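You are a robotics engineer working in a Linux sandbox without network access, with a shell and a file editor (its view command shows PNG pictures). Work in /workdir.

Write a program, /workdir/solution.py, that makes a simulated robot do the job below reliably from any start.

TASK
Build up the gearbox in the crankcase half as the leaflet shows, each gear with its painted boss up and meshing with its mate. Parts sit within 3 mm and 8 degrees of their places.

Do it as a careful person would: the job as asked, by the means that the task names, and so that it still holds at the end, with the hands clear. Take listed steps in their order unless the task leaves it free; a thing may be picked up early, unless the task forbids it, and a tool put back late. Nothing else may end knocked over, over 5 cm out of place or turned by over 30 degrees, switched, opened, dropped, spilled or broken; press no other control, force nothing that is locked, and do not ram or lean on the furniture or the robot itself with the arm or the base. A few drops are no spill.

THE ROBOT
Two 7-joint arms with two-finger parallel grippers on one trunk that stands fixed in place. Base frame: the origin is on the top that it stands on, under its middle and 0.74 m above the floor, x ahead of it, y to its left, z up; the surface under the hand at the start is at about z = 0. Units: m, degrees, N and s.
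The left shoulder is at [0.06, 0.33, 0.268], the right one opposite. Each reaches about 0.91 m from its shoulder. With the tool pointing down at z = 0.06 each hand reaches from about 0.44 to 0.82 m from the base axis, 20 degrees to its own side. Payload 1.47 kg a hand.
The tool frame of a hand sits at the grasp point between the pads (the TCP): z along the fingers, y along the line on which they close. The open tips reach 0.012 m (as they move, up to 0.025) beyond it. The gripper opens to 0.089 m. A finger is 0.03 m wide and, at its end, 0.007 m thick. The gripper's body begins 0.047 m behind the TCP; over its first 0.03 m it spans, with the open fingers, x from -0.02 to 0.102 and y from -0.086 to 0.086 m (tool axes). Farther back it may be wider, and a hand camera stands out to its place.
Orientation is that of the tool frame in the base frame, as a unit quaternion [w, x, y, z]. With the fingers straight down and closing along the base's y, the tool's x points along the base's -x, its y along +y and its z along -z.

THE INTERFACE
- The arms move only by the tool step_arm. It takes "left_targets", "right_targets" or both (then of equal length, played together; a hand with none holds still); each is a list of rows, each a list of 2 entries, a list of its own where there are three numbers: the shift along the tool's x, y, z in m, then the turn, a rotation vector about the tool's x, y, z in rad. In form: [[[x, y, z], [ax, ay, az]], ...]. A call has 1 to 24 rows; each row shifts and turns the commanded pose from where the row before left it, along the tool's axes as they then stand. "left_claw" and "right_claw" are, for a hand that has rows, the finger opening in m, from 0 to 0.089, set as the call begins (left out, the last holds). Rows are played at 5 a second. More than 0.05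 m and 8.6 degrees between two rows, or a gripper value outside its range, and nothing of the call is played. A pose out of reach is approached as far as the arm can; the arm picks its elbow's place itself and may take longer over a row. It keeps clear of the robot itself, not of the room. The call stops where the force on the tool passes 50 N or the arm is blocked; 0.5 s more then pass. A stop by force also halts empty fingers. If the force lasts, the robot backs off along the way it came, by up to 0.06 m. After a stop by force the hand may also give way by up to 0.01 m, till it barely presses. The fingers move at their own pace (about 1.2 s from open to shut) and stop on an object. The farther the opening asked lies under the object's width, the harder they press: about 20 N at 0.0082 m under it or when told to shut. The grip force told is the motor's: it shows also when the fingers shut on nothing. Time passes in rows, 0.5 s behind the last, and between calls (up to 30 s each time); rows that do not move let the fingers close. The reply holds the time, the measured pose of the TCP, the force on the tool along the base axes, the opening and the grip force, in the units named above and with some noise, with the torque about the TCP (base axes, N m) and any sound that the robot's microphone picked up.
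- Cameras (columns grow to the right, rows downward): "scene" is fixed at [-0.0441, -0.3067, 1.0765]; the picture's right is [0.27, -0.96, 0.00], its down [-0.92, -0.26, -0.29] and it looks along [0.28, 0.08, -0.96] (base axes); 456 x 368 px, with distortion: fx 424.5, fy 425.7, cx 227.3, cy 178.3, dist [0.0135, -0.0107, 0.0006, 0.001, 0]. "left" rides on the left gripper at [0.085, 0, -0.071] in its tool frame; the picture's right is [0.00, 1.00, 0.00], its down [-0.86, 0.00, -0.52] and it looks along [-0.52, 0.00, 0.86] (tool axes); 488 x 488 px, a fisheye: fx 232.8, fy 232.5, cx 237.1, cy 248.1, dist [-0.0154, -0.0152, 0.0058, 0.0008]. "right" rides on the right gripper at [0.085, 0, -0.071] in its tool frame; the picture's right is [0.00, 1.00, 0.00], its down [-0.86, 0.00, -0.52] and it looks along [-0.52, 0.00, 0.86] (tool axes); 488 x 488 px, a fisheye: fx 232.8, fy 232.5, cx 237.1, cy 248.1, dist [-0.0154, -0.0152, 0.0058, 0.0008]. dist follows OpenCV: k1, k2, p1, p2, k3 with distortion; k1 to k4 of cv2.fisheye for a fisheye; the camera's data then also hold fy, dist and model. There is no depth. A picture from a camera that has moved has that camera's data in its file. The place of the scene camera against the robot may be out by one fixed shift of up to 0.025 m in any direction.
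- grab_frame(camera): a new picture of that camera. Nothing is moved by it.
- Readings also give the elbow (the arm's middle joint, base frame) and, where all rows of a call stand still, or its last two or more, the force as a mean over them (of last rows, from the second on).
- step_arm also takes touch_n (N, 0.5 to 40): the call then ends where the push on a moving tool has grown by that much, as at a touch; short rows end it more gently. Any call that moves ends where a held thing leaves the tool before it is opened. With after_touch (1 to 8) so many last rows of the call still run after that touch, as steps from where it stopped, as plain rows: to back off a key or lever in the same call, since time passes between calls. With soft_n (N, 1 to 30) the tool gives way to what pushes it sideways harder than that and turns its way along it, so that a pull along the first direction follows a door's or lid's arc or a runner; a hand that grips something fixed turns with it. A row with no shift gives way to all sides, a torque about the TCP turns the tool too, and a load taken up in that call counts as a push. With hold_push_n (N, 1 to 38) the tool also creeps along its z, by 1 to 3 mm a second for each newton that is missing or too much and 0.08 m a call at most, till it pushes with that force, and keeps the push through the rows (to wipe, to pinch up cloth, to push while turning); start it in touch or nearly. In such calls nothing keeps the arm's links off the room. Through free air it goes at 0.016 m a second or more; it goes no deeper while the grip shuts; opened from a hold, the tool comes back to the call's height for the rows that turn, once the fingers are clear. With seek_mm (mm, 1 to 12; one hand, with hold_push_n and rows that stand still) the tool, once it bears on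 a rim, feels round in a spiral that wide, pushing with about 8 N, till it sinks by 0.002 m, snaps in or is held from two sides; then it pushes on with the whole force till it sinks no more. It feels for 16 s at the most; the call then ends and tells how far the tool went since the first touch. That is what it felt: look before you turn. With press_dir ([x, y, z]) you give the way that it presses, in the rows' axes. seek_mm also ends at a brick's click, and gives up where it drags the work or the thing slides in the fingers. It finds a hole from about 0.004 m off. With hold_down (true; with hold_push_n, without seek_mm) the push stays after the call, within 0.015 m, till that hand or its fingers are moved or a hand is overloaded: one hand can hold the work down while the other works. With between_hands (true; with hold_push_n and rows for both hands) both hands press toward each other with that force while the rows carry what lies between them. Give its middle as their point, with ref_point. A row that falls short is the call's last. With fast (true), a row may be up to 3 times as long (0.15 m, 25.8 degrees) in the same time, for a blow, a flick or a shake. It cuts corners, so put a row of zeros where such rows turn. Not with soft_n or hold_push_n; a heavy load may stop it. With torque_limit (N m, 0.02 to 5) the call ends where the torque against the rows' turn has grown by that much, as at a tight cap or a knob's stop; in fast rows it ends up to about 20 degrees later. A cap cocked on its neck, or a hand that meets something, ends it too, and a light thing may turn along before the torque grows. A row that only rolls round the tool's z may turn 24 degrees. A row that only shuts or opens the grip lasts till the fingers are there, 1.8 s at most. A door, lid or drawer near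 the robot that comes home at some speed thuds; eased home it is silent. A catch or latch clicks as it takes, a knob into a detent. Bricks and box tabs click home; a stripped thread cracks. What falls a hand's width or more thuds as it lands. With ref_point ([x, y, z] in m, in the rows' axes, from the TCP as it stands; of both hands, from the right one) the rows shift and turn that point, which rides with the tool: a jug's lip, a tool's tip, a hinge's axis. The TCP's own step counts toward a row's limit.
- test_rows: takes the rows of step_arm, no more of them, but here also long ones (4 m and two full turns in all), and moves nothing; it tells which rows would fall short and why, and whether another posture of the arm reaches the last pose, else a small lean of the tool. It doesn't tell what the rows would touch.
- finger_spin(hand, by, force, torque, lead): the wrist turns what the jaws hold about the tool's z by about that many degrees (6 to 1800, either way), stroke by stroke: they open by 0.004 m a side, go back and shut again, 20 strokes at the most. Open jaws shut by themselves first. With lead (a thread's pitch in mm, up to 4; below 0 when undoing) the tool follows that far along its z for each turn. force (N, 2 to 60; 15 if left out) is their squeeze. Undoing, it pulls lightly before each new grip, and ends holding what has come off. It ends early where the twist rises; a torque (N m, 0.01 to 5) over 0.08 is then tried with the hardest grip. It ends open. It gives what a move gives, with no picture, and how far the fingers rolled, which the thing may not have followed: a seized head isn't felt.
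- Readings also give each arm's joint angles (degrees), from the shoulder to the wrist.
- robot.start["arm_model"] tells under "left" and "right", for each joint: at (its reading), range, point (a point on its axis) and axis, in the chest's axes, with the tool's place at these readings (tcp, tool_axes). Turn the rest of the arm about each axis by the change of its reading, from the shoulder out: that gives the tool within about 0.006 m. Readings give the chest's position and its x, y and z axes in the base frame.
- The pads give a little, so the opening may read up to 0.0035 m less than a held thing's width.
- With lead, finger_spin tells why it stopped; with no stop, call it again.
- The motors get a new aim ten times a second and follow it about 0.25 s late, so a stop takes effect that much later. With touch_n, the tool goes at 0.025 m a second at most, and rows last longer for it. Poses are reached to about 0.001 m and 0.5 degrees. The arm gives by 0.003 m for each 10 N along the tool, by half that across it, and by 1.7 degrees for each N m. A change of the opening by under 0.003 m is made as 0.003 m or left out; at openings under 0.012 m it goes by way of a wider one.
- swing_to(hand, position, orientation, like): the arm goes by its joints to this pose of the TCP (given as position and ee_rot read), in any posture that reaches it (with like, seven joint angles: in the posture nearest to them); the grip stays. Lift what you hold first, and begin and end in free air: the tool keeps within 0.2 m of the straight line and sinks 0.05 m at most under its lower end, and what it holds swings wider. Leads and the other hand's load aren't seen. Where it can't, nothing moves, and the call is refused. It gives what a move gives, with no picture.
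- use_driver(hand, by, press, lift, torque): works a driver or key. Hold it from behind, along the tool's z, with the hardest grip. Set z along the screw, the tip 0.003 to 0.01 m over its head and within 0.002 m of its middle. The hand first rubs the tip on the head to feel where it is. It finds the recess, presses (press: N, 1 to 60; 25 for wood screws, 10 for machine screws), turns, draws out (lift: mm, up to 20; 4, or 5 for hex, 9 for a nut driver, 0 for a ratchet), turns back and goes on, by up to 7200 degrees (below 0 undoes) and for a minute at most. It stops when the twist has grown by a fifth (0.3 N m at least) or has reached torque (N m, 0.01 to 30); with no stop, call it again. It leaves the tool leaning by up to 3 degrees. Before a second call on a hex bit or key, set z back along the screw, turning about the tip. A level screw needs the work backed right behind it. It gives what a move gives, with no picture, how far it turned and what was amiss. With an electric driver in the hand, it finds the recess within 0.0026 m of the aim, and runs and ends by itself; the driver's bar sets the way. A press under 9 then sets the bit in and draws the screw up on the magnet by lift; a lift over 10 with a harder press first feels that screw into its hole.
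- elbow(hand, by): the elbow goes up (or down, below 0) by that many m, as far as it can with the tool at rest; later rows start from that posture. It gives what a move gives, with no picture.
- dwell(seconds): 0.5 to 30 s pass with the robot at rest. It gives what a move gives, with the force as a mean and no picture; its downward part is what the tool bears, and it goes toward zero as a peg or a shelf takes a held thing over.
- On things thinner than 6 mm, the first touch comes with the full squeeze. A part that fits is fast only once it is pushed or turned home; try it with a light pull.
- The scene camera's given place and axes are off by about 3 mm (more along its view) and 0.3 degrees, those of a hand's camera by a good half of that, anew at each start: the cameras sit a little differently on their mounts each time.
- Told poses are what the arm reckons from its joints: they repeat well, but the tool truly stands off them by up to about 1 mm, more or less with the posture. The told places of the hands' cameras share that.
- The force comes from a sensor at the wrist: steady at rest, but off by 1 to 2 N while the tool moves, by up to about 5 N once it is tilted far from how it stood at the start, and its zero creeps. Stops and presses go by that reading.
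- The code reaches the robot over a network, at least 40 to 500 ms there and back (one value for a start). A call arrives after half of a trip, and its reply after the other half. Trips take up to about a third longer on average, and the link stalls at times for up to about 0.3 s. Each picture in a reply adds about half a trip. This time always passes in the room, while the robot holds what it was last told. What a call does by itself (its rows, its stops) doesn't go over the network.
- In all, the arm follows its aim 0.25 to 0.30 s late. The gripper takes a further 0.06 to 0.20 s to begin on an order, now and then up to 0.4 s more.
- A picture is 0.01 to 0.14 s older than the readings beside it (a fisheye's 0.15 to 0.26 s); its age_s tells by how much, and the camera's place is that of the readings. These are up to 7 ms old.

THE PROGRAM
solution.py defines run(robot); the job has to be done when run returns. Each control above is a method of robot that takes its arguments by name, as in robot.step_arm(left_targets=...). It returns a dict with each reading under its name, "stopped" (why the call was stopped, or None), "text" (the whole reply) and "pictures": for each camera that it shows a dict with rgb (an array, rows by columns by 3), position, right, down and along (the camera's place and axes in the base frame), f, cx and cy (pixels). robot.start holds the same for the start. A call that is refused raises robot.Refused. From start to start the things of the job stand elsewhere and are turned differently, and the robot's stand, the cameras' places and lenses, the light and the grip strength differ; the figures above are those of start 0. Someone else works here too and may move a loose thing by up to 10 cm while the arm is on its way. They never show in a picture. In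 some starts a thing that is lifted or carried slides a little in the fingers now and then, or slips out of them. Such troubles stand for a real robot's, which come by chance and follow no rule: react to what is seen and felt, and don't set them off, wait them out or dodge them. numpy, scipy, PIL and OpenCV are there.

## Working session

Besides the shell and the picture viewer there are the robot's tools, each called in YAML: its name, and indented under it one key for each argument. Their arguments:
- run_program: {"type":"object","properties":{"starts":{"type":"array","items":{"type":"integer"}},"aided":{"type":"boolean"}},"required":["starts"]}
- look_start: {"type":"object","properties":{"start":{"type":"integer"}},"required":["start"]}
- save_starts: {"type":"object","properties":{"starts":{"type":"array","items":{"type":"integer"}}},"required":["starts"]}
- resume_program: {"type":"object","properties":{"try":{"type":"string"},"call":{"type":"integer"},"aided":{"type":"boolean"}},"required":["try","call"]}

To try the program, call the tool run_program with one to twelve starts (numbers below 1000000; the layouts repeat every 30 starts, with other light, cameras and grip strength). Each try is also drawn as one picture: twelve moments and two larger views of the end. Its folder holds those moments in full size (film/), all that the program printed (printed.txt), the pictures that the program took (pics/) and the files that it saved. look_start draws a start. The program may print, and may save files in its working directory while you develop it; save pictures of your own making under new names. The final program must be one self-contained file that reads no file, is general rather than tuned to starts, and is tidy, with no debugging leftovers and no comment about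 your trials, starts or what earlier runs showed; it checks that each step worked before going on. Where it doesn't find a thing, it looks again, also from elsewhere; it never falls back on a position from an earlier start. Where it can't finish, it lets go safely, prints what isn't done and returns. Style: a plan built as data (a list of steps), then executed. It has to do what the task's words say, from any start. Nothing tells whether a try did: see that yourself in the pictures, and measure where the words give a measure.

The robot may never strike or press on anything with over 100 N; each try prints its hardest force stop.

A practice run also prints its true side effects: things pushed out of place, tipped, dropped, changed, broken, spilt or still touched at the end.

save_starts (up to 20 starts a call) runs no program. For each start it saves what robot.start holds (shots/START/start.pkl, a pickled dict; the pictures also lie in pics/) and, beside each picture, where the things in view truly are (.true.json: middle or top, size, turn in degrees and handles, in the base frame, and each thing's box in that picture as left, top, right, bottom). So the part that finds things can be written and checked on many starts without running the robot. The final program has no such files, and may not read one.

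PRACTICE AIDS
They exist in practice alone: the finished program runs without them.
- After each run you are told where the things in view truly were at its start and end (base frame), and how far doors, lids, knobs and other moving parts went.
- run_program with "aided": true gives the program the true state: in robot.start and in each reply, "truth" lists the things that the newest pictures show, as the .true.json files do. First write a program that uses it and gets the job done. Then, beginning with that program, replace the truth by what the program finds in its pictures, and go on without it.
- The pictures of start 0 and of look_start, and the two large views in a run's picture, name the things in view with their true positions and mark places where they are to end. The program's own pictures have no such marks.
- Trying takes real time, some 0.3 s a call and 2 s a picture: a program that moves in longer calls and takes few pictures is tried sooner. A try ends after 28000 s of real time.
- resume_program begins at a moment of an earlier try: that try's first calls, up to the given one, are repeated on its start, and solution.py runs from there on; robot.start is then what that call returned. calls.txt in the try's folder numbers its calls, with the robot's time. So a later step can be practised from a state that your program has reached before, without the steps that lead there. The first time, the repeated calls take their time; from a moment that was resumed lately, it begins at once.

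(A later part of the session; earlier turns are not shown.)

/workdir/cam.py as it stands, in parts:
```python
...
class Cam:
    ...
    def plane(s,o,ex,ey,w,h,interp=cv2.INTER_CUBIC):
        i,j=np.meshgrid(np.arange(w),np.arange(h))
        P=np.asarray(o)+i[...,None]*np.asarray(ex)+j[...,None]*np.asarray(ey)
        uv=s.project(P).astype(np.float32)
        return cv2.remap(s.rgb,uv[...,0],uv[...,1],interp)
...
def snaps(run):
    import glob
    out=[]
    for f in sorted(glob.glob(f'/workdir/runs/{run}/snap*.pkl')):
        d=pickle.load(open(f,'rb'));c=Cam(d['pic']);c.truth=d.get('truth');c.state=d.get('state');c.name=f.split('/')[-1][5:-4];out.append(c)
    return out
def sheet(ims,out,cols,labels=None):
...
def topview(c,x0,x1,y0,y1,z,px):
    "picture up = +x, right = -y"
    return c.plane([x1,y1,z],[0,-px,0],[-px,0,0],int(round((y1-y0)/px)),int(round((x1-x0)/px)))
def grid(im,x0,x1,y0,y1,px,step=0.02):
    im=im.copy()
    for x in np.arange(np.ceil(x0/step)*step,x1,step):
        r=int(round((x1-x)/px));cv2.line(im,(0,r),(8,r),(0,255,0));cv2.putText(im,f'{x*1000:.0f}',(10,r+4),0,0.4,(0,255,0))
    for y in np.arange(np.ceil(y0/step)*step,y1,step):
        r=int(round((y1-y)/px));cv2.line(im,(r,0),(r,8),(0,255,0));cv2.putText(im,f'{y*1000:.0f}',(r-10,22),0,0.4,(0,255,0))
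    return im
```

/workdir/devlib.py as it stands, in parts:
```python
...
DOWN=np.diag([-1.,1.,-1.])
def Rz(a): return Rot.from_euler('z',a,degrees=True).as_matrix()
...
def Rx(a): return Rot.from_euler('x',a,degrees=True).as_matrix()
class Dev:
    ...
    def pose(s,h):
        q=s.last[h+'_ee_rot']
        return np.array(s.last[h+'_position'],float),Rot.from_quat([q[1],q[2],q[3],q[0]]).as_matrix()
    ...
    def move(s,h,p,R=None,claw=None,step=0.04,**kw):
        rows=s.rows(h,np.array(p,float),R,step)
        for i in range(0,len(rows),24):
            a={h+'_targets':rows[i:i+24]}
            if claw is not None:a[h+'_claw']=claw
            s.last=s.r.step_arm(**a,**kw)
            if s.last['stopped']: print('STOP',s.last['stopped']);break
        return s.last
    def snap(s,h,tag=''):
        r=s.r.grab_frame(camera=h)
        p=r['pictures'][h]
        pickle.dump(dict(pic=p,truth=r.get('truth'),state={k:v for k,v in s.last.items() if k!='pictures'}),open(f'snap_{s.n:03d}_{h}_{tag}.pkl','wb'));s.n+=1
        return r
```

View /workdir/v/a.png

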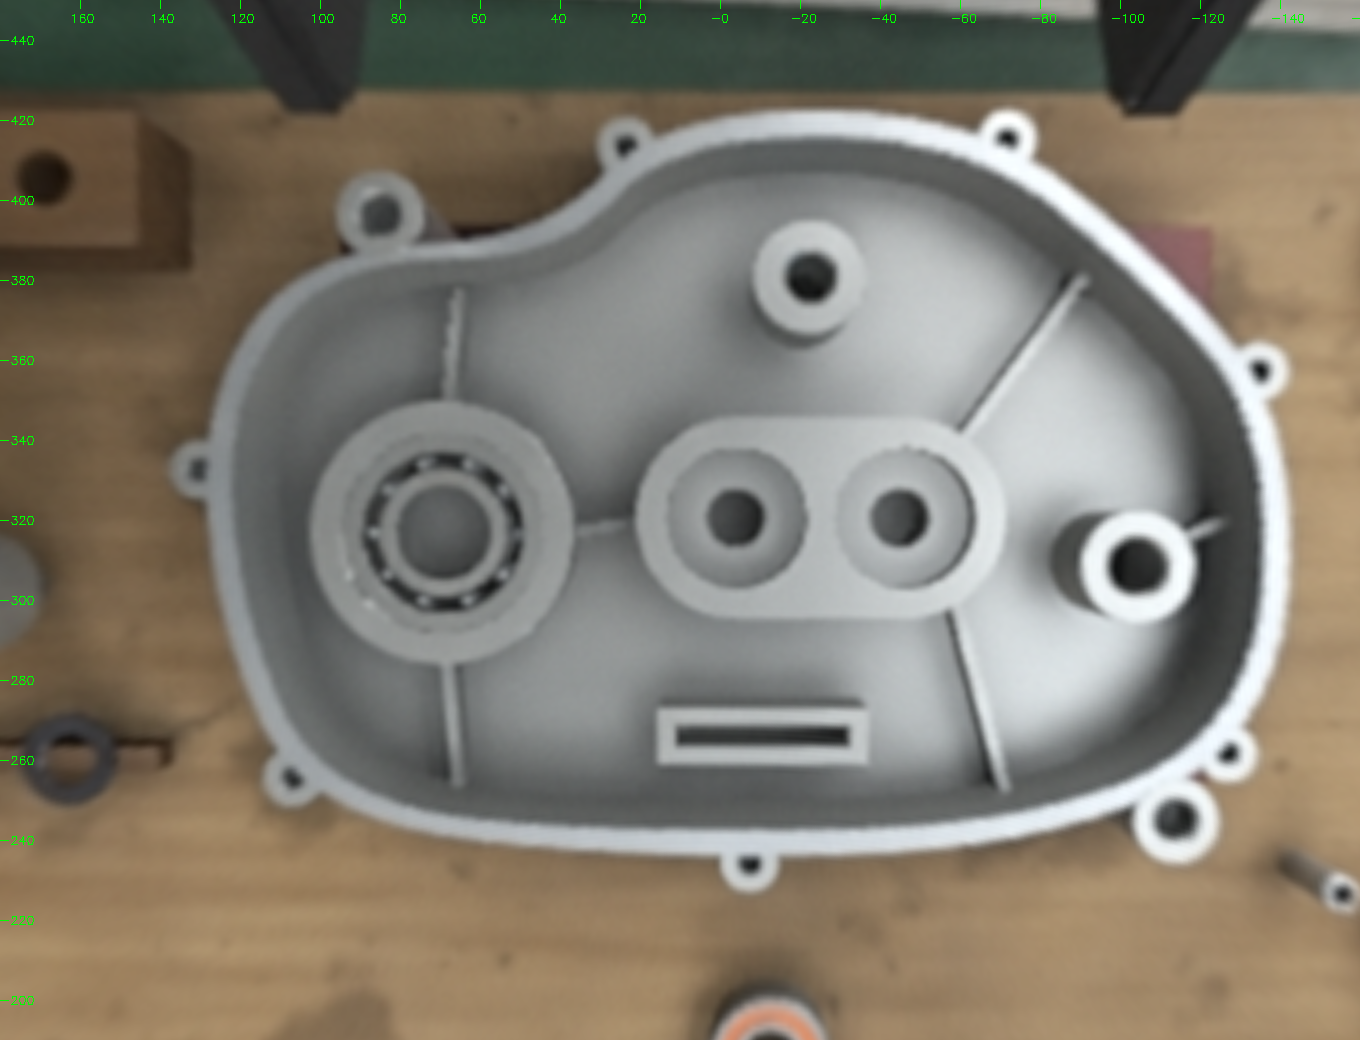

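```bash
cd /workdir; cat >> devlib.py <<'E'
    def swing(s,h,p,R,like=None):
        q=Rot.from_matrix(R).as_quat();kw={} if like is None else {'like':like}
        try: s.last=s.r.swing_to(hand=h,position=list(map(float,p)),orientation=[q[3],q[0],q[1],q[2]],**kw)
        except s.r.Refused as e: print('refused',e)
        return s.last
    def claw(s,h,w,n=1):
        s.last=s.r.step_arm(**{h+'_targets':[[[0,0,0],[0,0,0]]]*n,h+'_claw':w});return s.last
    def show(s,h,tag=''):
        r=s.last;print(tag,r['time_s'],r[h+'_position'],r[h+'_ee_rot'],r[h+'_joint angles'],'F',r[h+'_contact_force'],'M',r[h+'_moment'],'gap',r[h+'_finger_gap'],r[h+'_finger_force'],r['stopped'] or '')
def PSI(a): return Rz(a-180)@DOWN
CAM=np.array([0.085,0,-0.071])
E
cat devlib.py > solution.py; cat >> solution.py <<'E'
def run(robot):
    d=Dev(robot)
    d.move('right',[0.38,-0.42,0.36],DOWN)
    # fingertip reach
    d.move('left',[0.20,0.13,0.2],PSI(90));d.show('left')
    for w in (0.089,0.07,0.055,0.04,0.028,0.018,0.01,0.0):
        d.move('left',[0.20,0.13,0.045],PSI(90),claw=w);d.claw('left',w,3);d.snap('left',f'w{w}')
        r=d.move('left',[0.20,0.13,0.015],None,step=0.0015,touch_n=3);d.show('left',w)
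        d.claw('left',w,3);d.show('left','  rest')
    print(r['text'])
    d.move('left',[0.20,0.13,0.3],PSI(90),claw=0.089)
    # gripper pictures
    Rs=np.array([[0,0,1.],[-1,0,0],[0,-1,0]]).T
    d.move('left',[0.35,0.13,0.3],PSI(0));d.show('left')
    d.move('left',[0.35,0.0,0.25],Rx(-90)@PSI(0));d.show('left')
    for roll in (0,90):
        d.move('left',[0.35,0.0,0.25],Rx(-90)@PSI(0)@Rz(roll));d.show('left')
        for w in (0.089,0.05,0.025,0.0):
            d.claw('left',w,2)
            R=PSI(90);d.move('right',np.array([0.35,0.03,0.47])-R@CAM,R);d.show('right');d.claw('right',0.089,2);d.snap('right',f'r{roll}w{w}')
        d.move('right',[0.35,-0.2,0.45],R)
    d.claw('left',0.089,2)
    R=Rx(50)@PSI(90)
    R=Rx(45)@PSI(-90)
    d.move('right',[0.35,-0.3,0.4],PSI(0));d.move('right',[0.35,-0.3,0.4],PSI(-90))
    d.move('right',np.array([0.35,-0.18,0.25])-R@CAM,R);d.show('right');d.claw('right',0.089,2);d.snap('right','palm')
    d.claw('left',0.025,2);d.snap('right','palm')
E
```

```text
(no output)
```

run_program:
  starts: [3]

```text
start 3: the program ran to its end; ended at 130 s after 89 calls; force stops 0; side effects: none; picture: runs/007_start3/film.png
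truly, at the start (base frame, m): shaft bearing middle [0.09, 0.003, 0.006], turned -155.0 degrees; shaft bearing middle [0.162, -0.014, 0.018], turned 85.0 degrees; main shaft middle [0.446, 0.349, 0.064], turned 27.0 degrees; lay shaft middle [0.411, 0.235, 0.065], turned -90.0 degrees; white marked lay gear middle [0.398, -0.23, 0.02], turned -90.0 degrees; red marked main gear middle [0.467, 0.292, 0.008], turned -89.0 degrees; red marked lay gear middle [0.443, -0.323, 0.02], turned 117.0 degrees; yellow marked main gear middle [0.345, 0.327, 0.02], turned -27.0 degrees; yellow marked lay gear middle [0.308, -0.23, 0.02], turned -90.0 degrees; blue marked main gear middle [0.254, 0.347, 0.02], turned -107.0 degrees; blue marked lay gear middle [0.288, -0.348, 0.02], turned 76.0 degrees; thrust washer middle [0.248, 0.19, 0.021], turned -90.0 degrees; thrust washer middle [0.248, 0.25, 0.021], turned -90.0 degrees; shift drum middle [0.298, 0.208, 0.058], turned 36.0 degrees; kick start spindle middle [0.285, 0.283, 0.056], turned -21.0 degrees; oil strainer middle [0.193, -0.23, 0.029], turned -90.0 degrees
truly, at the end (base frame, m): shaft bearing middle [0.09, 0.003, 0.006], turned -155.0 degrees; shaft bearing middle [0.162, -0.014, 0.018], turned 85.0 degrees; main shaft middle [0.446, 0.349, 0.064], turned 27.0 degrees; lay shaft middle [0.411, 0.235, 0.065], turned -90.0 degrees; white marked lay gear middle [0.398, -0.23, 0.02], turned -90.0 degrees; red marked main gear middle [0.467, 0.292, 0.008], turned -89.0 degrees; red marked lay gear middle [0.443, -0.323, 0.02], turned 117.0 degrees; yellow marked main gear middle [0.345, 0.327, 0.02], turned -27.0 degrees; yellow marked lay gear middle [0.308, -0.23, 0.02], turned -90.0 degrees; blue marked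 main gear middle [0.254, 0.347, 0.02], turned -107.0 degrees; blue marked lay gear middle [0.288, -0.348, 0.02], turned 76.0 degrees; thrust washer middle [0.248, 0.19, 0.021], turned -90.0 degrees; thrust washer middle [0.248, 0.25, 0.021], turned -90.0 degrees; shift drum middle [0.298, 0.208, 0.058], turned 36.0 degrees; kick start spindle middle [0.285, 0.283, 0.056], turned -21.0 degrees; oil strainer middle [0.193, -0.23, 0.029], turned -90.0 degrees
.4, -35.9, 102.3, -156.3]
right_elbow: [-0.0019, -0.5379, 0.4718]
left joints allow a turn about the tool's z of: [10.0, -360.0]
chest position: [-0.0001, 0.0001, 0.2681]
chest axes: [[1.0, 0.0, 0.0], [0.0, 1.0, 0.0], [0.0, 0.0, 1.0]]
stopped in row 9 (left hand): the force on the tool changed by as much as was asked; the commanded pose now lies on the row's line, as far along as the tool got
 69.6 [0.2613, 0.1305, 0.3] [0.0, 0.896, 0.444, 0.002] [175.3, -106.5, -26.0, 126.9, -55.5, 149.5, -175.5] F [0.0, -0.1, 0.1] M [0.02, 0.0, 0.0] gap 0.0883 0.0 
 70.6 [0.2612, 0.1308, 0.3002] [0.0, 0.896, 0.445, 0.003] [175.2, -106.4, -26.0, 126.9, -55.5, 149.5, -175.4] F [0.1, -0.2, 0.2] M [0.03, 0.02, 0.0] gap 0.0883 0.0 
 71.7 [0.2601, 0.1303, 0.2999] [0.005, 0.896, 0.445, 0.002] [175.2, -106.6, -25.8, 127.4, -55.7, 149.3, -175.5] F [0.0, 0.0, 0.0] M [0.01, 0.0, 0.0] gap 0.0883 0.1 
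 76.3 [0.3495, -0.0546, 0.3993] [0.0, 0.709, 0.705, 0.0] [56.0, -13.9, -10.4, 103.1, -2.5, 90.7, -43.8] F [0.0, 0.4, 0.6] M [-0.07, 0.0, -0.01] gap 0.0887 0.1 
 81.0 [0.35, -0.0547, 0.3993] [0.0, 0.708, 0.707, 0.001] [56.0, -13.9, -10.4, 103.1, -2.5, 90.6, -44.0] F [0.3, 0.3, 0.3] M [-0.06, 0.04, 0.0] gap 0.0887 0.1 
 85.3 [0.3498, -0.0557, 0.3992] [-0.001, 0.705, 0.709, 0.001] [56.0, -14.1, -10.5, 103.3, -2.5, 90.5, -44.5] F [0.1, 0.1, 0.0] M [-0.03, 0.0, 0.01] gap 0.0887 0.1 
 89.7 [0.3497, -0.0548, 0.398] [0.0, 0.708, 0.707, 0.0] [56.0, -14.0, -10.4, 103.3, -2.4, 90.4, -44.1] F [0.1, 0.3, 0.4] M [-0.04, 0.02, 0.01] gap 0.0887 0.1 
 94.2 [0.2588, 0.1309, 0.2998] [0.005, 0.896, 0.445, 0.002] [175.1, -106.6, -25.8, 127.6, -55.4, 149.1, -175.3] F [0.1, -0.2, -0.1] M [0.05, 0.0, 0.0] gap 0.0 19.0 
 98.2 [0.3496, -0.0549, 0.3993] [0.001, 0.708, 0.707, -0.001] [55.5, -13.8, -9.9, 102.9, -2.4, 90.8, -44.1] F [0.3, 0.4, 0.7] M [-0.04, 0.03, 0.01] gap 0.0887 0.0 
 102.7 [0.3505, -0.0548, 0.3989] [0.0, 0.708, 0.707, 0.0] [55.4, -13.8, -10.0, 103.0, -2.3, 90.6, -44.2] F [0.1, 0.4, 0.2] M [-0.05, 0.01, 0.01] gap 0.0887 0.1 
 107.3 [0.3504, -0.0548, 0.3989] [0.0, 0.708, 0.707, 0.0] [55.4, -13.8, -10.0, 103.0, -2.3, 90.6, -44.2] F [0.1, 0.3, 0.5] M [-0.04, 0.01, 0.0] gap 0.0887 0.1 
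 111.6 [0.3495, -0.055, 0.3987] [0.0, 0.708, 0.707, 0.0] [55.4, -14.0, -10.0, 103.2, -2.3, 90.6, -44.2] F [0.1, 0.4, 0.5] M [-0.07, 0.01, 0.01] gap 0.0887 0.1 
 125.9 [0.3507, -0.07, 0.2607] [0.268, -0.653, 0.654, 0.272] [20.8, -29.6, 2.1, 149.7, 54.8, 54.5, 81.4] F [1.3, 0.7, -1.4] M [0.04, 0.13, 0.14] gap 0.0887 0.0
```

```bash
cd /workdir; head -22 runs/007_start3/printed.txt | cut -c1-230
```

```text
 4.9 [0.2002, 0.1299, 0.1997] [-0.001, 0.708, 0.706, -0.001] [111.2, -67.1, -43.9, 156.0, -39.8, 85.1, -175.3] F [-0.1, 0.2, 0.2] M [0.0, -0.01, 0.01] gap 0.0887 0.0 
STOP stopped in row 16 (left hand): the force on the tool changed by as much as was asked; the commanded pose now lies on the row's line, as far along as the tool got
0.089 12.5 [0.2009, 0.1299, 0.0244] [0.001, 0.706, 0.708, 0.002] [120.1, -61.3, -85.2, 167.3, -78.8, 63.1, -164.0] F [0.5, 0.1, 0.8] M [-0.01, 0.05, 0.0] gap 0.0887 0.5 stopped in row 16 (left hand): the force on the tool changed 
  rest 14.0 [0.2006, 0.13, 0.0244] [0.001, 0.706, 0.708, 0.002] [120.1, -61.3, -85.2, 167.3, -78.8, 63.1, -163.9] F [0.5, -0.1, 0.8] M [0.02, 0.05, 0.0] gap 0.0887 0.4 
STOP stopped in row 11 (left hand): the force on the tool changed by as much as was asked; the commanded pose now lies on the row's line, as far along as the tool got
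0.07 20.5 [0.2006, 0.1296, 0.031] [0.001, 0.706, 0.708, 0.002] [119.1, -61.0, -83.0, 167.4, -76.7, 63.3, -164.7] F [0.4, -0.1, 0.8] M [0.0, 0.04, 0.01] gap 0.0701 0.2 stopped in row 11 (left hand): the force on the tool changed by
  rest 22.0 [0.2004, 0.1297, 0.0311] [0.001, 0.706, 0.708, 0.002] [119.1, -61.0, -83.0, 167.5, -76.7, 63.3, -164.7] F [0.3, -0.1, 0.7] M [0.01, 0.03, 0.0] gap 0.0701 0.0 
STOP stopped in row 9 (left hand): the force on the tool changed by as much as was asked; the commanded pose now lies on the row's line, as far along as the tool got
0.055 28.1 [0.2001, 0.13, 0.0342] [0.0, 0.707, 0.708, -0.002] [118.2, -61.0, -82.0, 167.5, -75.3, 63.3, -165.6] F [-0.2, 0.1, 0.9] M [0.02, -0.02, 0.01] gap 0.0549 0.0 stopped in row 9 (left hand): the force on the tool changed by
  rest 29.6 [0.2001, 0.13, 0.0342] [0.0, 0.707, 0.708, -0.002] [118.2, -61.1, -82.0, 167.5, -75.3, 63.3, -165.6] F [-0.1, 0.2, 0.7] M [0.03, -0.01, 0.02] gap 0.0549 0.0 
STOP stopped in row 8 (left hand): the force on the tool changed by as much as was asked; the commanded pose now lies on the row's line, as far along as the tool got
0.04 35.5 [0.2002, 0.1306, 0.0363] [-0.001, 0.709, 0.705, -0.002] [117.7, -60.9, -81.2, 167.6, -74.6, 63.3, -166.4] F [-0.1, 0.0, 0.8] M [0.03, -0.02, 0.0] gap 0.04 0.2 stopped in row 8 (left hand): the force on the tool changed b
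  rest 37.0 [0.2002, 0.1306, 0.0363] [0.0, 0.709, 0.705, -0.003] [117.7, -60.9, -81.2, 167.6, -74.6, 63.3, -166.4] F [0.0, 0.0, 0.6] M [0.05, -0.02, 0.0] gap 0.04 0.1 
STOP stopped in row 7 (left hand): the force on the tool changed by as much as was asked; the commanded pose now lies on the row's line, as far along as the tool got
0.028 42.7 [0.1999, 0.1294, 0.037] [0.001, 0.706, 0.708, 0.001] [118.2, -60.3, -80.7, 167.6, -74.4, 63.1, -165.4] F [0.1, 0.1, 0.4] M [0.0, 0.02, 0.0] gap 0.0279 0.2 stopped in row 7 (left hand): the force on the tool changed by a
  rest 44.1 [0.1999, 0.1294, 0.037] [0.001, 0.706, 0.708, 0.001] [118.2, -60.3, -80.7, 167.6, -74.4, 63.1, -165.4] F [0.0, -0.1, 0.4] M [0.0, 0.0, 0.0] gap 0.0279 0.1 
STOP stopped in row 7 (left hand): the force on the tool changed by as much as was asked; the commanded pose now lies on the row's line, as far along as the tool got
0.018 49.8 [0.1993, 0.1302, 0.0374] [0.001, 0.706, 0.708, 0.001] [117.7, -60.1, -80.5, 167.8, -74.2, 62.9, -165.6] F [0.1, 0.2, 0.8] M [-0.01, 0.03, 0.01] gap 0.018 0.1 stopped in row 7 (left hand): the force on the tool changed b
  rest 51.2 [0.1993, 0.1302, 0.0374] [0.001, 0.706, 0.708, 0.001] [117.7, -60.1, -80.4, 167.8, -74.2, 62.9, -165.6] F [0.3, -0.1, 0.7] M [0.0, 0.04, 0.01] gap 0.018 0.1 
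STOP stopped in row 7 (left hand): the force on the tool changed by as much as was asked; the commanded pose now lies on the row's line, as far along as the tool got
0.01 56.4 [0.2008, 0.1301, 0.037] [-0.002, 0.709, 0.705, -0.002] [117.7, -60.0, -80.8, 167.4, -73.7, 62.7, -166.8] F [0.1, 0.1, 0.4] M [0.0, -0.02, 0.0] gap 0.0099 0.1 stopped in row 7 (left hand): the force on the tool changed by
  rest 57.8 [0.2007, 0.1301, 0.037] [-0.002, 0.709, 0.705, -0.002] [117.6, -60.0, -80.8, 167.5, -73.7, 62.7, -166.8] F [0.1, 0.0, 0.6] M [0.02, -0.01, 0.01] gap 0.0099 0.8 
```

View /workdir/runs/007_start3/film.png

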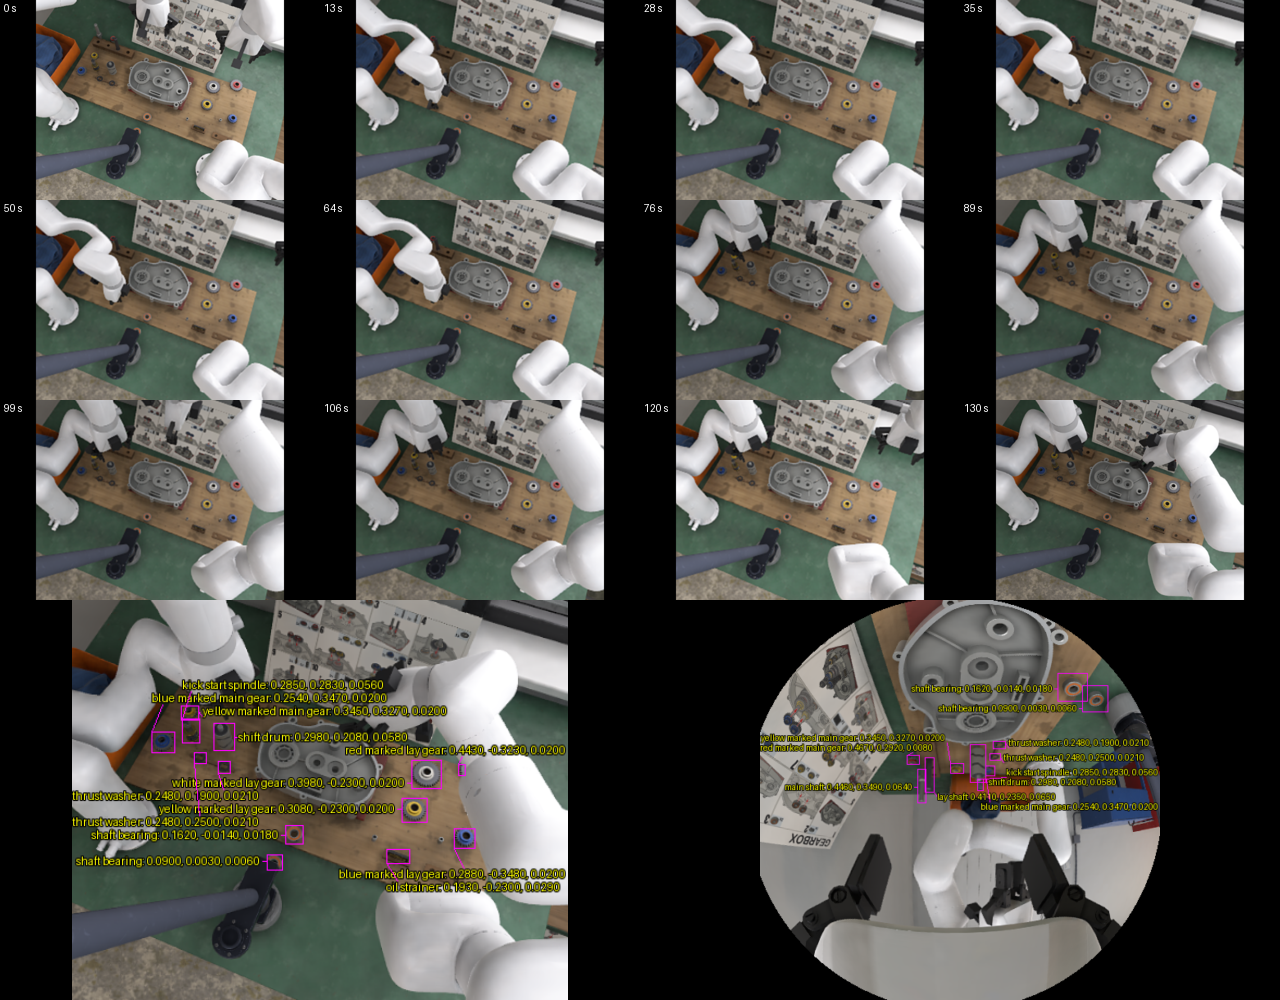

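```bash
cd /workdir
cat >> devlib.py <<'E'
SH={'left':np.array([0.06,0.33]),'right':np.array([0.06,-0.33])}
def wrap(a): return (a+180)%360-180
def azim(v): return np.degrees(np.arctan2(v[1],v[0]))
def go(s,h,p,psi,tilt=np.eye(3),claw=None,step=0.04,**kw):
    "tilt: extra rotation in tool frame"
    p=np.array(p,float);p0,R0=s.pose(h)
    psi0=getattr(s,'psi',{}).get(h)
    if psi0 is None: psi0=azim(R0[:,0])
    T0=PSI(psi0).T@R0
    rel0=wrap(psi0-azim(p0[:2]-SH[h]));j7=s.last[h+'_joint angles'][6]*(1 if h=='left' else -1)
    if abs(rel0-j7)>180: rel0+=360*np.sign(j7)
    rel1=wrap(psi-azim(p[:2]-SH[h]))
    dpsi=rel1-rel0+azim(p[:2]-SH[h])-azim(p0[:2]-SH[h])
    dT=Rot.from_matrix(T0.T@tilt).as_rotvec()
    n=max(1,int(np.ceil(np.linalg.norm(p-p0)/step)),int(np.ceil((abs(dpsi)+np.degrees(np.linalg.norm(dT)))/8)))
    rows=[];Rk=R0
    for k in range(1,n+1):
        Rn=PSI(psi0+dpsi*k/n)@T0@Rot.from_rotvec(dT*k/n).as_matrix()
        rows.append([(Rk.T@(p-p0)/n).tolist(),Rot.from_matrix(Rk.T@Rn).as_rotvec().tolist()]);Rk=Rn
    for i in range(0,len(rows),24):
        a={h+'_targets':rows[i:i+24]}
        if claw is not None:a[h+'_claw']=claw
        s.last=s.r.step_arm(**a,**kw)
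        if s.last['stopped']: print('STOP',s.last['stopped'][:90]);break
    s.psi=dict(getattr(s,'psi',{}),**{h:psi})
    return s.last
Dev.go=go
E
cat devlib.py > solution.py; cat >> solution.py <<'E'
def run(robot):
    d=Dev(robot)
    d.go('right',[0.38,-0.42,0.36],0)
    # case views
    for h,other in (('left',None),('right','left')):
        if other: d.go('left',[0.3,0.35,0.3],0)
        for psi in ((-150,-90,-30,30,80) if h=='left' else (150,90,30,-30,-80)):
            d.go(h,[0.31,-0.01,0.16],psi);d.go(h,[0.31,-0.01,0.16],psi);d.claw(h,0.089);d.show(h,psi);d.snap(h,f'case{psi}')
        for psi in ((80,-10,-100) if h=='left' else (-80,10,100)):
            d.go(h,[0.31,-0.01,0.10],psi);d.go(h,[0.31,-0.01,0.10],psi);d.claw(h,0.089);d.show(h,psi);d.snap(h,f'case{psi}')
        d.go(h,[0.31,-0.01,0.3],psi)
    d.go('right',[0.35,-0.3,0.4],0)
    d.go('left',[0.35,0.0,0.3],0);d.show('left')
    d.move('left',[0.35,0.0,0.25],Rx(-90)@PSI(0));d.show('left')
    for roll in (0,90):
        d.move('left',[0.35,0.0,0.25],Rx(-90)@PSI(0)@Rz(roll));d.show('left')
        for w in (0.089,0.05,0.025,0.0):
            d.claw('left',w,2)
            R=PSI(90);d.go('right',np.array([0.35,0.05,0.47])-R@CAM,90);d.show('right');d.claw('right',0.089,2);d.snap('right',f'r{roll}w{w}')
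        d.go('right',[0.35,-0.2,0.45],90)
    d.claw('left',0.089,2)
    R=Rx(45)@PSI(-90)
    d.go('right',[0.35,-0.3,0.4],-90)
    d.move('right',np.array([0.35,-0.18,0.25])-R@CAM,R);d.show('right');d.claw('right',0.089,2);d.snap('right','palm')
    d.claw('left',0.025,2);d.snap('right','palm')
E
```

```text
(no output)
```

run_program:
  starts: [3]
  aided: true

```text
start 3: the program ran to its end; ended at 166 s after 114 calls; force stops 0; side effects: none; picture: runs/008_start3/film.png
truly, at the start (base frame, m): shaft bearing middle [0.09, 0.003, 0.006], turned -155.0 degrees; shaft bearing middle [0.162, -0.014, 0.018], turned 85.0 degrees; main shaft middle [0.446, 0.349, 0.064], turned 27.0 degrees; lay shaft middle [0.411, 0.235, 0.065], turned -90.0 degrees; white marked lay gear middle [0.398, -0.23, 0.02], turned -90.0 degrees; red marked main gear middle [0.467, 0.292, 0.008], turned -89.0 degrees; red marked lay gear middle [0.443, -0.323, 0.02], turned 117.0 degrees; yellow marked main gear middle [0.345, 0.327, 0.02], turned -27.0 degrees; yellow marked lay gear middle [0.308, -0.23, 0.02], turned -90.0 degrees; blue marked main gear middle [0.254, 0.347, 0.02], turned -107.0 degrees; blue marked lay gear middle [0.288, -0.348, 0.02], turned 76.0 degrees; thrust washer middle [0.248, 0.19, 0.021], turned -90.0 degrees; thrust washer middle [0.248, 0.25, 0.021], turned -90.0 degrees; shift drum middle [0.298, 0.208, 0.058], turned 36.0 degrees; kick start spindle middle [0.285, 0.283, 0.056], turned -21.0 degrees; oil strainer middle [0.193, -0.23, 0.029], turned -90.0 degrees
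truly, at the end (base frame, m): shaft bearing middle [0.09, 0.003, 0.006], turned -155.0 degrees; shaft bearing middle [0.162, -0.014, 0.018], turned 85.0 degrees; main shaft middle [0.446, 0.349, 0.064], turned 27.0 degrees; lay shaft middle [0.411, 0.235, 0.065], turned -90.0 degrees; white marked lay gear middle [0.398, -0.23, 0.02], turned -90.0 degrees; red marked main gear middle [0.467, 0.292, 0.008], turned -89.0 degrees; yellow marked main gear middle [0.345, 0.327, 0.02], turned -27.0 degrees; yellow marked lay gear middle [0.308, -0.23, 0.02], turned -90.0 degrees; blue marked main gear middle [0.254, 0.347, 0.02], turned -107.0 degrees; blue marked lay gear middle [0.288, -0.348, 0.02], turned 76.0 degrees; thrust washer middle [0.248, 0.19, 0.021], turned -90.0 degrees; thrust washer middle [0.248, 0.25, 0.021], turned -90.0 degrees; shift drum middle [0.298, 0.208, 0.058], turned 36.0 degrees; kick start spindle middle [0.285, 0.283, 0.056], turned -21.0 degrees; oil strainer middle [0.193, -0.23, 0.029], turned -90.0 degrees; hollow dowel middle [0.214, -0.173, 0.022], turned -111.0 degrees
2.0] F [0.2, 0.3, 0.3] M [-0.03, 0.01, 0.01] gap 0.0887 0.0 
10 85.3 [0.3104, -0.0097, 0.1005] [0.003, 0.996, 0.087, -0.002] [55.0, 0.1, -2.9, 140.0, -0.2, 40.2, 42.1] F [0.3, 0.3, 0.3] M [-0.06, 0.03, 0.01] gap 0.0887 0.1 
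100 91.0 [0.3105, -0.0098, 0.0995] [0.001, 0.643, 0.766, 0.0] [53.1, 0.0, -1.1, 140.5, -0.2, 39.5, -47.8] F [0.1, 0.3, 0.5] M [-0.04, 0.02, 0.01] gap 0.0887 0.0 
 99.6 [0.352, -0.0001, 0.3014] [0.002, 1.0, 0.003, 0.001] [-12.6, -14.2, 54.9, 113.0, 12.1, 75.5, 38.8] F [0.0, 0.1, 0.0] M [0.01, 0.0, 0.0] gap 0.0887 0.0 
 102.8 [0.3491, 0.0009, 0.2497] [0.708, 0.706, -0.002, -0.001] [7.5, -6.7, 10.4, 154.9, 105.8, 82.0, -59.4] F [-2.6, 3.5, -0.4] M [-0.05, 0.0, 0.37] gap 0.0887 0.0 
 103.8 [0.3506, -0.0, 0.2496] [0.705, 0.709, 0.002, 0.0] [7.7, -7.1, 10.6, 154.9, 106.2, 81.1, -58.7] F [-2.1, 3.4, -0.2] M [-0.01, 0.0, 0.3] gap 0.0887 0.1 
 108.3 [0.3488, -0.0346, 0.3975] [0.001, 0.704, 0.71, -0.006] [52.7, -10.6, -6.0, 100.1, -1.3, 91.1, -43.7] F [0.4, 0.3, 0.5] M [-0.05, 0.04, 0.01] gap 0.0887 0.0 
 112.9 [0.3497, -0.0349, 0.3996] [-0.001, 0.708, 0.706, 0.0] [52.5, -11.1, -6.1, 100.5, -1.0, 90.5, -43.3] F [0.2, 0.3, 0.5] M [-0.06, 0.03, 0.01] gap 0.0887 0.0 
 117.4 [0.3507, -0.0345, 0.3992] [-0.001, 0.708, 0.706, 0.0] [52.5, -10.9, -6.2, 100.3, -1.0, 90.5, -43.4] F [0.2, 0.3, 0.5] M [-0.05, 0.02, 0.01] gap 0.0887 0.0 
 121.8 [0.3494, -0.0345, 0.3994] [0.001, 0.705, 0.709, 0.004] [52.6, -11.5, -6.0, 101.1, -1.3, 89.9, -43.6] F [0.4, 0.3, 0.4] M [-0.05, 0.04, 0.01] gap 0.0887 0.1 
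 128.5 [0.3499, 0.0002, 0.2509] [-0.5, -0.5, 0.5, -0.5] [6.6, -6.8, 11.5, 154.8, 106.0, 81.9, -149.1] F [-2.0, 3.2, -0.3] M [-0.02, -0.01, 0.3] gap 0.0 19.0 
 133.6 [0.351, -0.036, 0.3992] [-0.001, 0.708, 0.707, 0.002] [52.3, -11.3, -6.1, 100.8, -1.1, 90.1, -43.6] F [0.2, 0.4, 0.5] M [-0.06, 0.02, 0.01] gap 0.0887 0.1 
 138.9 [0.3508, -0.0349, 0.3991] [-0.001, 0.708, 0.707, 0.002] [52.4, -11.2, -6.1, 100.7, -1.1, 90.1, -43.5] F [0.3, 0.4, 0.4] M [-0.07, 0.03, 0.01] gap 0.0887 0.2 
 143.4 [0.3498, -0.0351, 0.3991] [0.001, 0.708, 0.707, -0.004] [52.4, -10.7, -5.9, 100.1, -1.2, 90.9, -43.3] F [0.2, 0.3, 0.4] M [-0.04, 0.03, 0.01] gap 0.0887 0.1 
 147.9 [0.3498, -0.0353, 0.3994] [-0.001, 0.708, 0.707, 0.003] [52.4, -11.4, -6.0, 100.9, -1.1, 90.1, -43.4] F [0.6, 0.2, 0.1] M [-0.04, 0.08, 0.01] gap 0.0887 0.0 
 161.5 [0.3481, -0.0716, 0.2583] [0.265, -0.654, 0.656, 0.269] [19.7, -30.2, 3.2, 150.3, 54.8, 54.7, 81.6] F [1.7, 0.9, -1.0] M [-0.02, 0.16, 0.17] gap 0.0887 0.0
```

```bash
cd /workdir; grep -n "^-\?[0-9]* [0-9]" runs/008_start3/printed.txt | cut -c1-110; python3 - <<'E'
from cam import *
C=snaps('008_start3')
G=[c for c in C if '_r0' in c.name or '_r90' in c.name]
ims=[]
for c in (G[0],G[1],G[2],G[4],G[6]):
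    ims.append(grid(topview(c,.23,.47,-.04,.22,.25,.0004),.23,.47,-.04,.22,.0004))
c=C[-2]
ims.append(c.plane([0.47,0.047,0.37],[-.0004,0,0],[0,0,-.0004],600,600))
sheet(ims,'a',3)
E
```

```text
1:-150 9.1 [0.3103, -0.0098, 0.1602] [0.0, -0.256, 0.967, -0.003] [35.6, -4.5, 17.7, 133.6, 2.0, 50.4, -98.3] 
2:-90 14.1 [0.3106, -0.0099, 0.1609] [0.001, -0.706, 0.708, 0.001] [33.0, -4.3, 20.4, 133.1, 1.8, 51.0, -37.8]
3:-30 18.9 [0.3102, -0.0099, 0.1597] [0.0, 0.965, -0.261, 0.001] [30.3, -4.4, 23.1, 133.4, 2.2, 50.5, 21.7] F 
4:30 24.0 [0.3106, -0.0099, 0.1606] [0.0, 0.966, 0.257, -0.002] [27.6, -4.4, 25.7, 133.2, 2.8, 50.9, 81.3] F [
5:80 28.7 [0.3095, -0.0107, 0.1604] [0.001, 0.765, 0.644, 0.002] [25.3, -4.6, 28.2, 133.3, 2.5, 50.7, 132.1] F
6:80 32.3 [0.3102, -0.0102, 0.0999] [0.001, 0.765, 0.644, 0.002] [25.4, 3.0, 28.4, 137.1, -2.5, 40.2, 135.9] F
7:-10 38.0 [0.3093, -0.0098, 0.1009] [0.001, 0.996, -0.086, 0.001] [22.6, 2.7, 31.1, 137.4, -2.1, 40.1, 45.4] 
8:-100 43.8 [0.3103, -0.01, 0.1003] [-0.002, -0.642, 0.767, -0.001] [19.4, 3.1, 34.1, 137.2, -2.3, 40.2, -44.9
9:150 56.3 [0.3096, -0.01, 0.1604] [-0.001, 0.256, 0.967, 0.002] [71.8, -7.6, -19.5, 136.6, -3.0, 50.4, -96.0]
10:90 61.2 [0.3098, -0.0095, 0.1599] [0.001, 0.707, 0.707, -0.001] [66.0, -7.0, -13.6, 136.3, -2.3, 50.6, -36.
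11:30 66.1 [0.3101, -0.0103, 0.1598] [-0.002, 0.966, 0.258, 0.001] [60.4, -7.2, -8.3, 136.8, -1.2, 50.1, 22.9]
12:-30 71.0 [0.3101, -0.0102, 0.1594] [-0.002, 0.966, -0.258, 0.0] [62.2, -7.1, -10.1, 136.7, -1.4, 50.2, 82.9
13:-80 75.7 [0.3101, -0.0098, 0.1607] [-0.001, 0.766, -0.643, -0.001] [57.5, -7.1, -5.4, 136.6, -0.7, 50.3, 13
14:-80 79.4 [0.3095, -0.0097, 0.0999] [0.002, 0.765, -0.643, 0.0] [56.9, 0.0, -4.8, 140.3, 0.2, 39.9, 132.0] F
15:10 85.3 [0.3104, -0.0097, 0.1005] [0.003, 0.996, 0.087, -0.002] [55.0, 0.1, -2.9, 140.0, -0.2, 40.2, 42.1] 
16:100 91.0 [0.3105, -0.0098, 0.0995] [0.001, 0.643, 0.766, 0.0] [53.1, 0.0, -1.1, 140.5, -0.2, 39.5, -47.8] F
17: 99.6 [0.352, -0.0001, 0.3014] [0.002, 1.0, 0.003, 0.001] [-12.6, -14.2, 54.9, 113.0, 12.1, 75.5, 38.8] F [
18: 102.8 [0.3491, 0.0009, 0.2497] [0.708, 0.706, -0.002, -0.001] [7.5, -6.7, 10.4, 154.9, 105.8, 82.0, -59.4]
19: 103.8 [0.3506, -0.0, 0.2496] [0.705, 0.709, 0.002, 0.0] [7.7, -7.1, 10.6, 154.9, 106.2, 81.1, -58.7] F [-2
20: 108.3 [0.3488, -0.0346, 0.3975] [0.001, 0.704, 0.71, -0.006] [52.7, -10.6, -6.0, 100.1, -1.3, 91.1, -43.7]
21: 112.9 [0.3497, -0.0349, 0.3996] [-0.001, 0.708, 0.706, 0.0] [52.5, -11.1, -6.1, 100.5, -1.0, 90.5, -43.3] 
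22: 117.4 [0.3507, -0.0345, 0.3992] [-0.001, 0.708, 0.706, 0.0] [52.5, -10.9, -6.2, 100.3, -1.0, 90.5, -43.4] 
23: 121.8 [0.3494, -0.0345, 0.3994] [0.001, 0.705, 0.709, 0.004] [52.6, -11.5, -6.0, 101.1, -1.3, 89.9, -43.6]
24: 128.5 [0.3499, 0.0002, 0.2509] [-0.5, -0.5, 0.5, -0.5] [6.6, -6.8, 11.5, 154.8, 106.0, 81.9, -149.1] F [-2
25: 133.6 [0.351, -0.036, 0.3992] [-0.001, 0.708, 0.707, 0.002] [52.3, -11.3, -6.1, 100.8, -1.1, 90.1, -43.6] 
26: 138.9 [0.3508, -0.0349, 0.3991] [-0.001, 0.708, 0.707, 0.002] [52.4, -11.2, -6.1, 100.7, -1.1, 90.1, -43.5
27: 143.4 [0.3498, -0.0351, 0.3991] [0.001, 0.708, 0.707, -0.004] [52.4, -10.7, -5.9, 100.1, -1.2, 90.9, -43.3
28: 147.9 [0.3498, -0.0353, 0.3994] [-0.001, 0.708, 0.707, 0.003] [52.4, -11.4, -6.0, 100.9, -1.1, 90.1, -43.4
29: 161.5 [0.3481, -0.0716, 0.2583] [0.265, -0.654, 0.656, 0.269] [19.7, -30.2, 3.2, 150.3, 54.8, 54.7, 81.6] 
```

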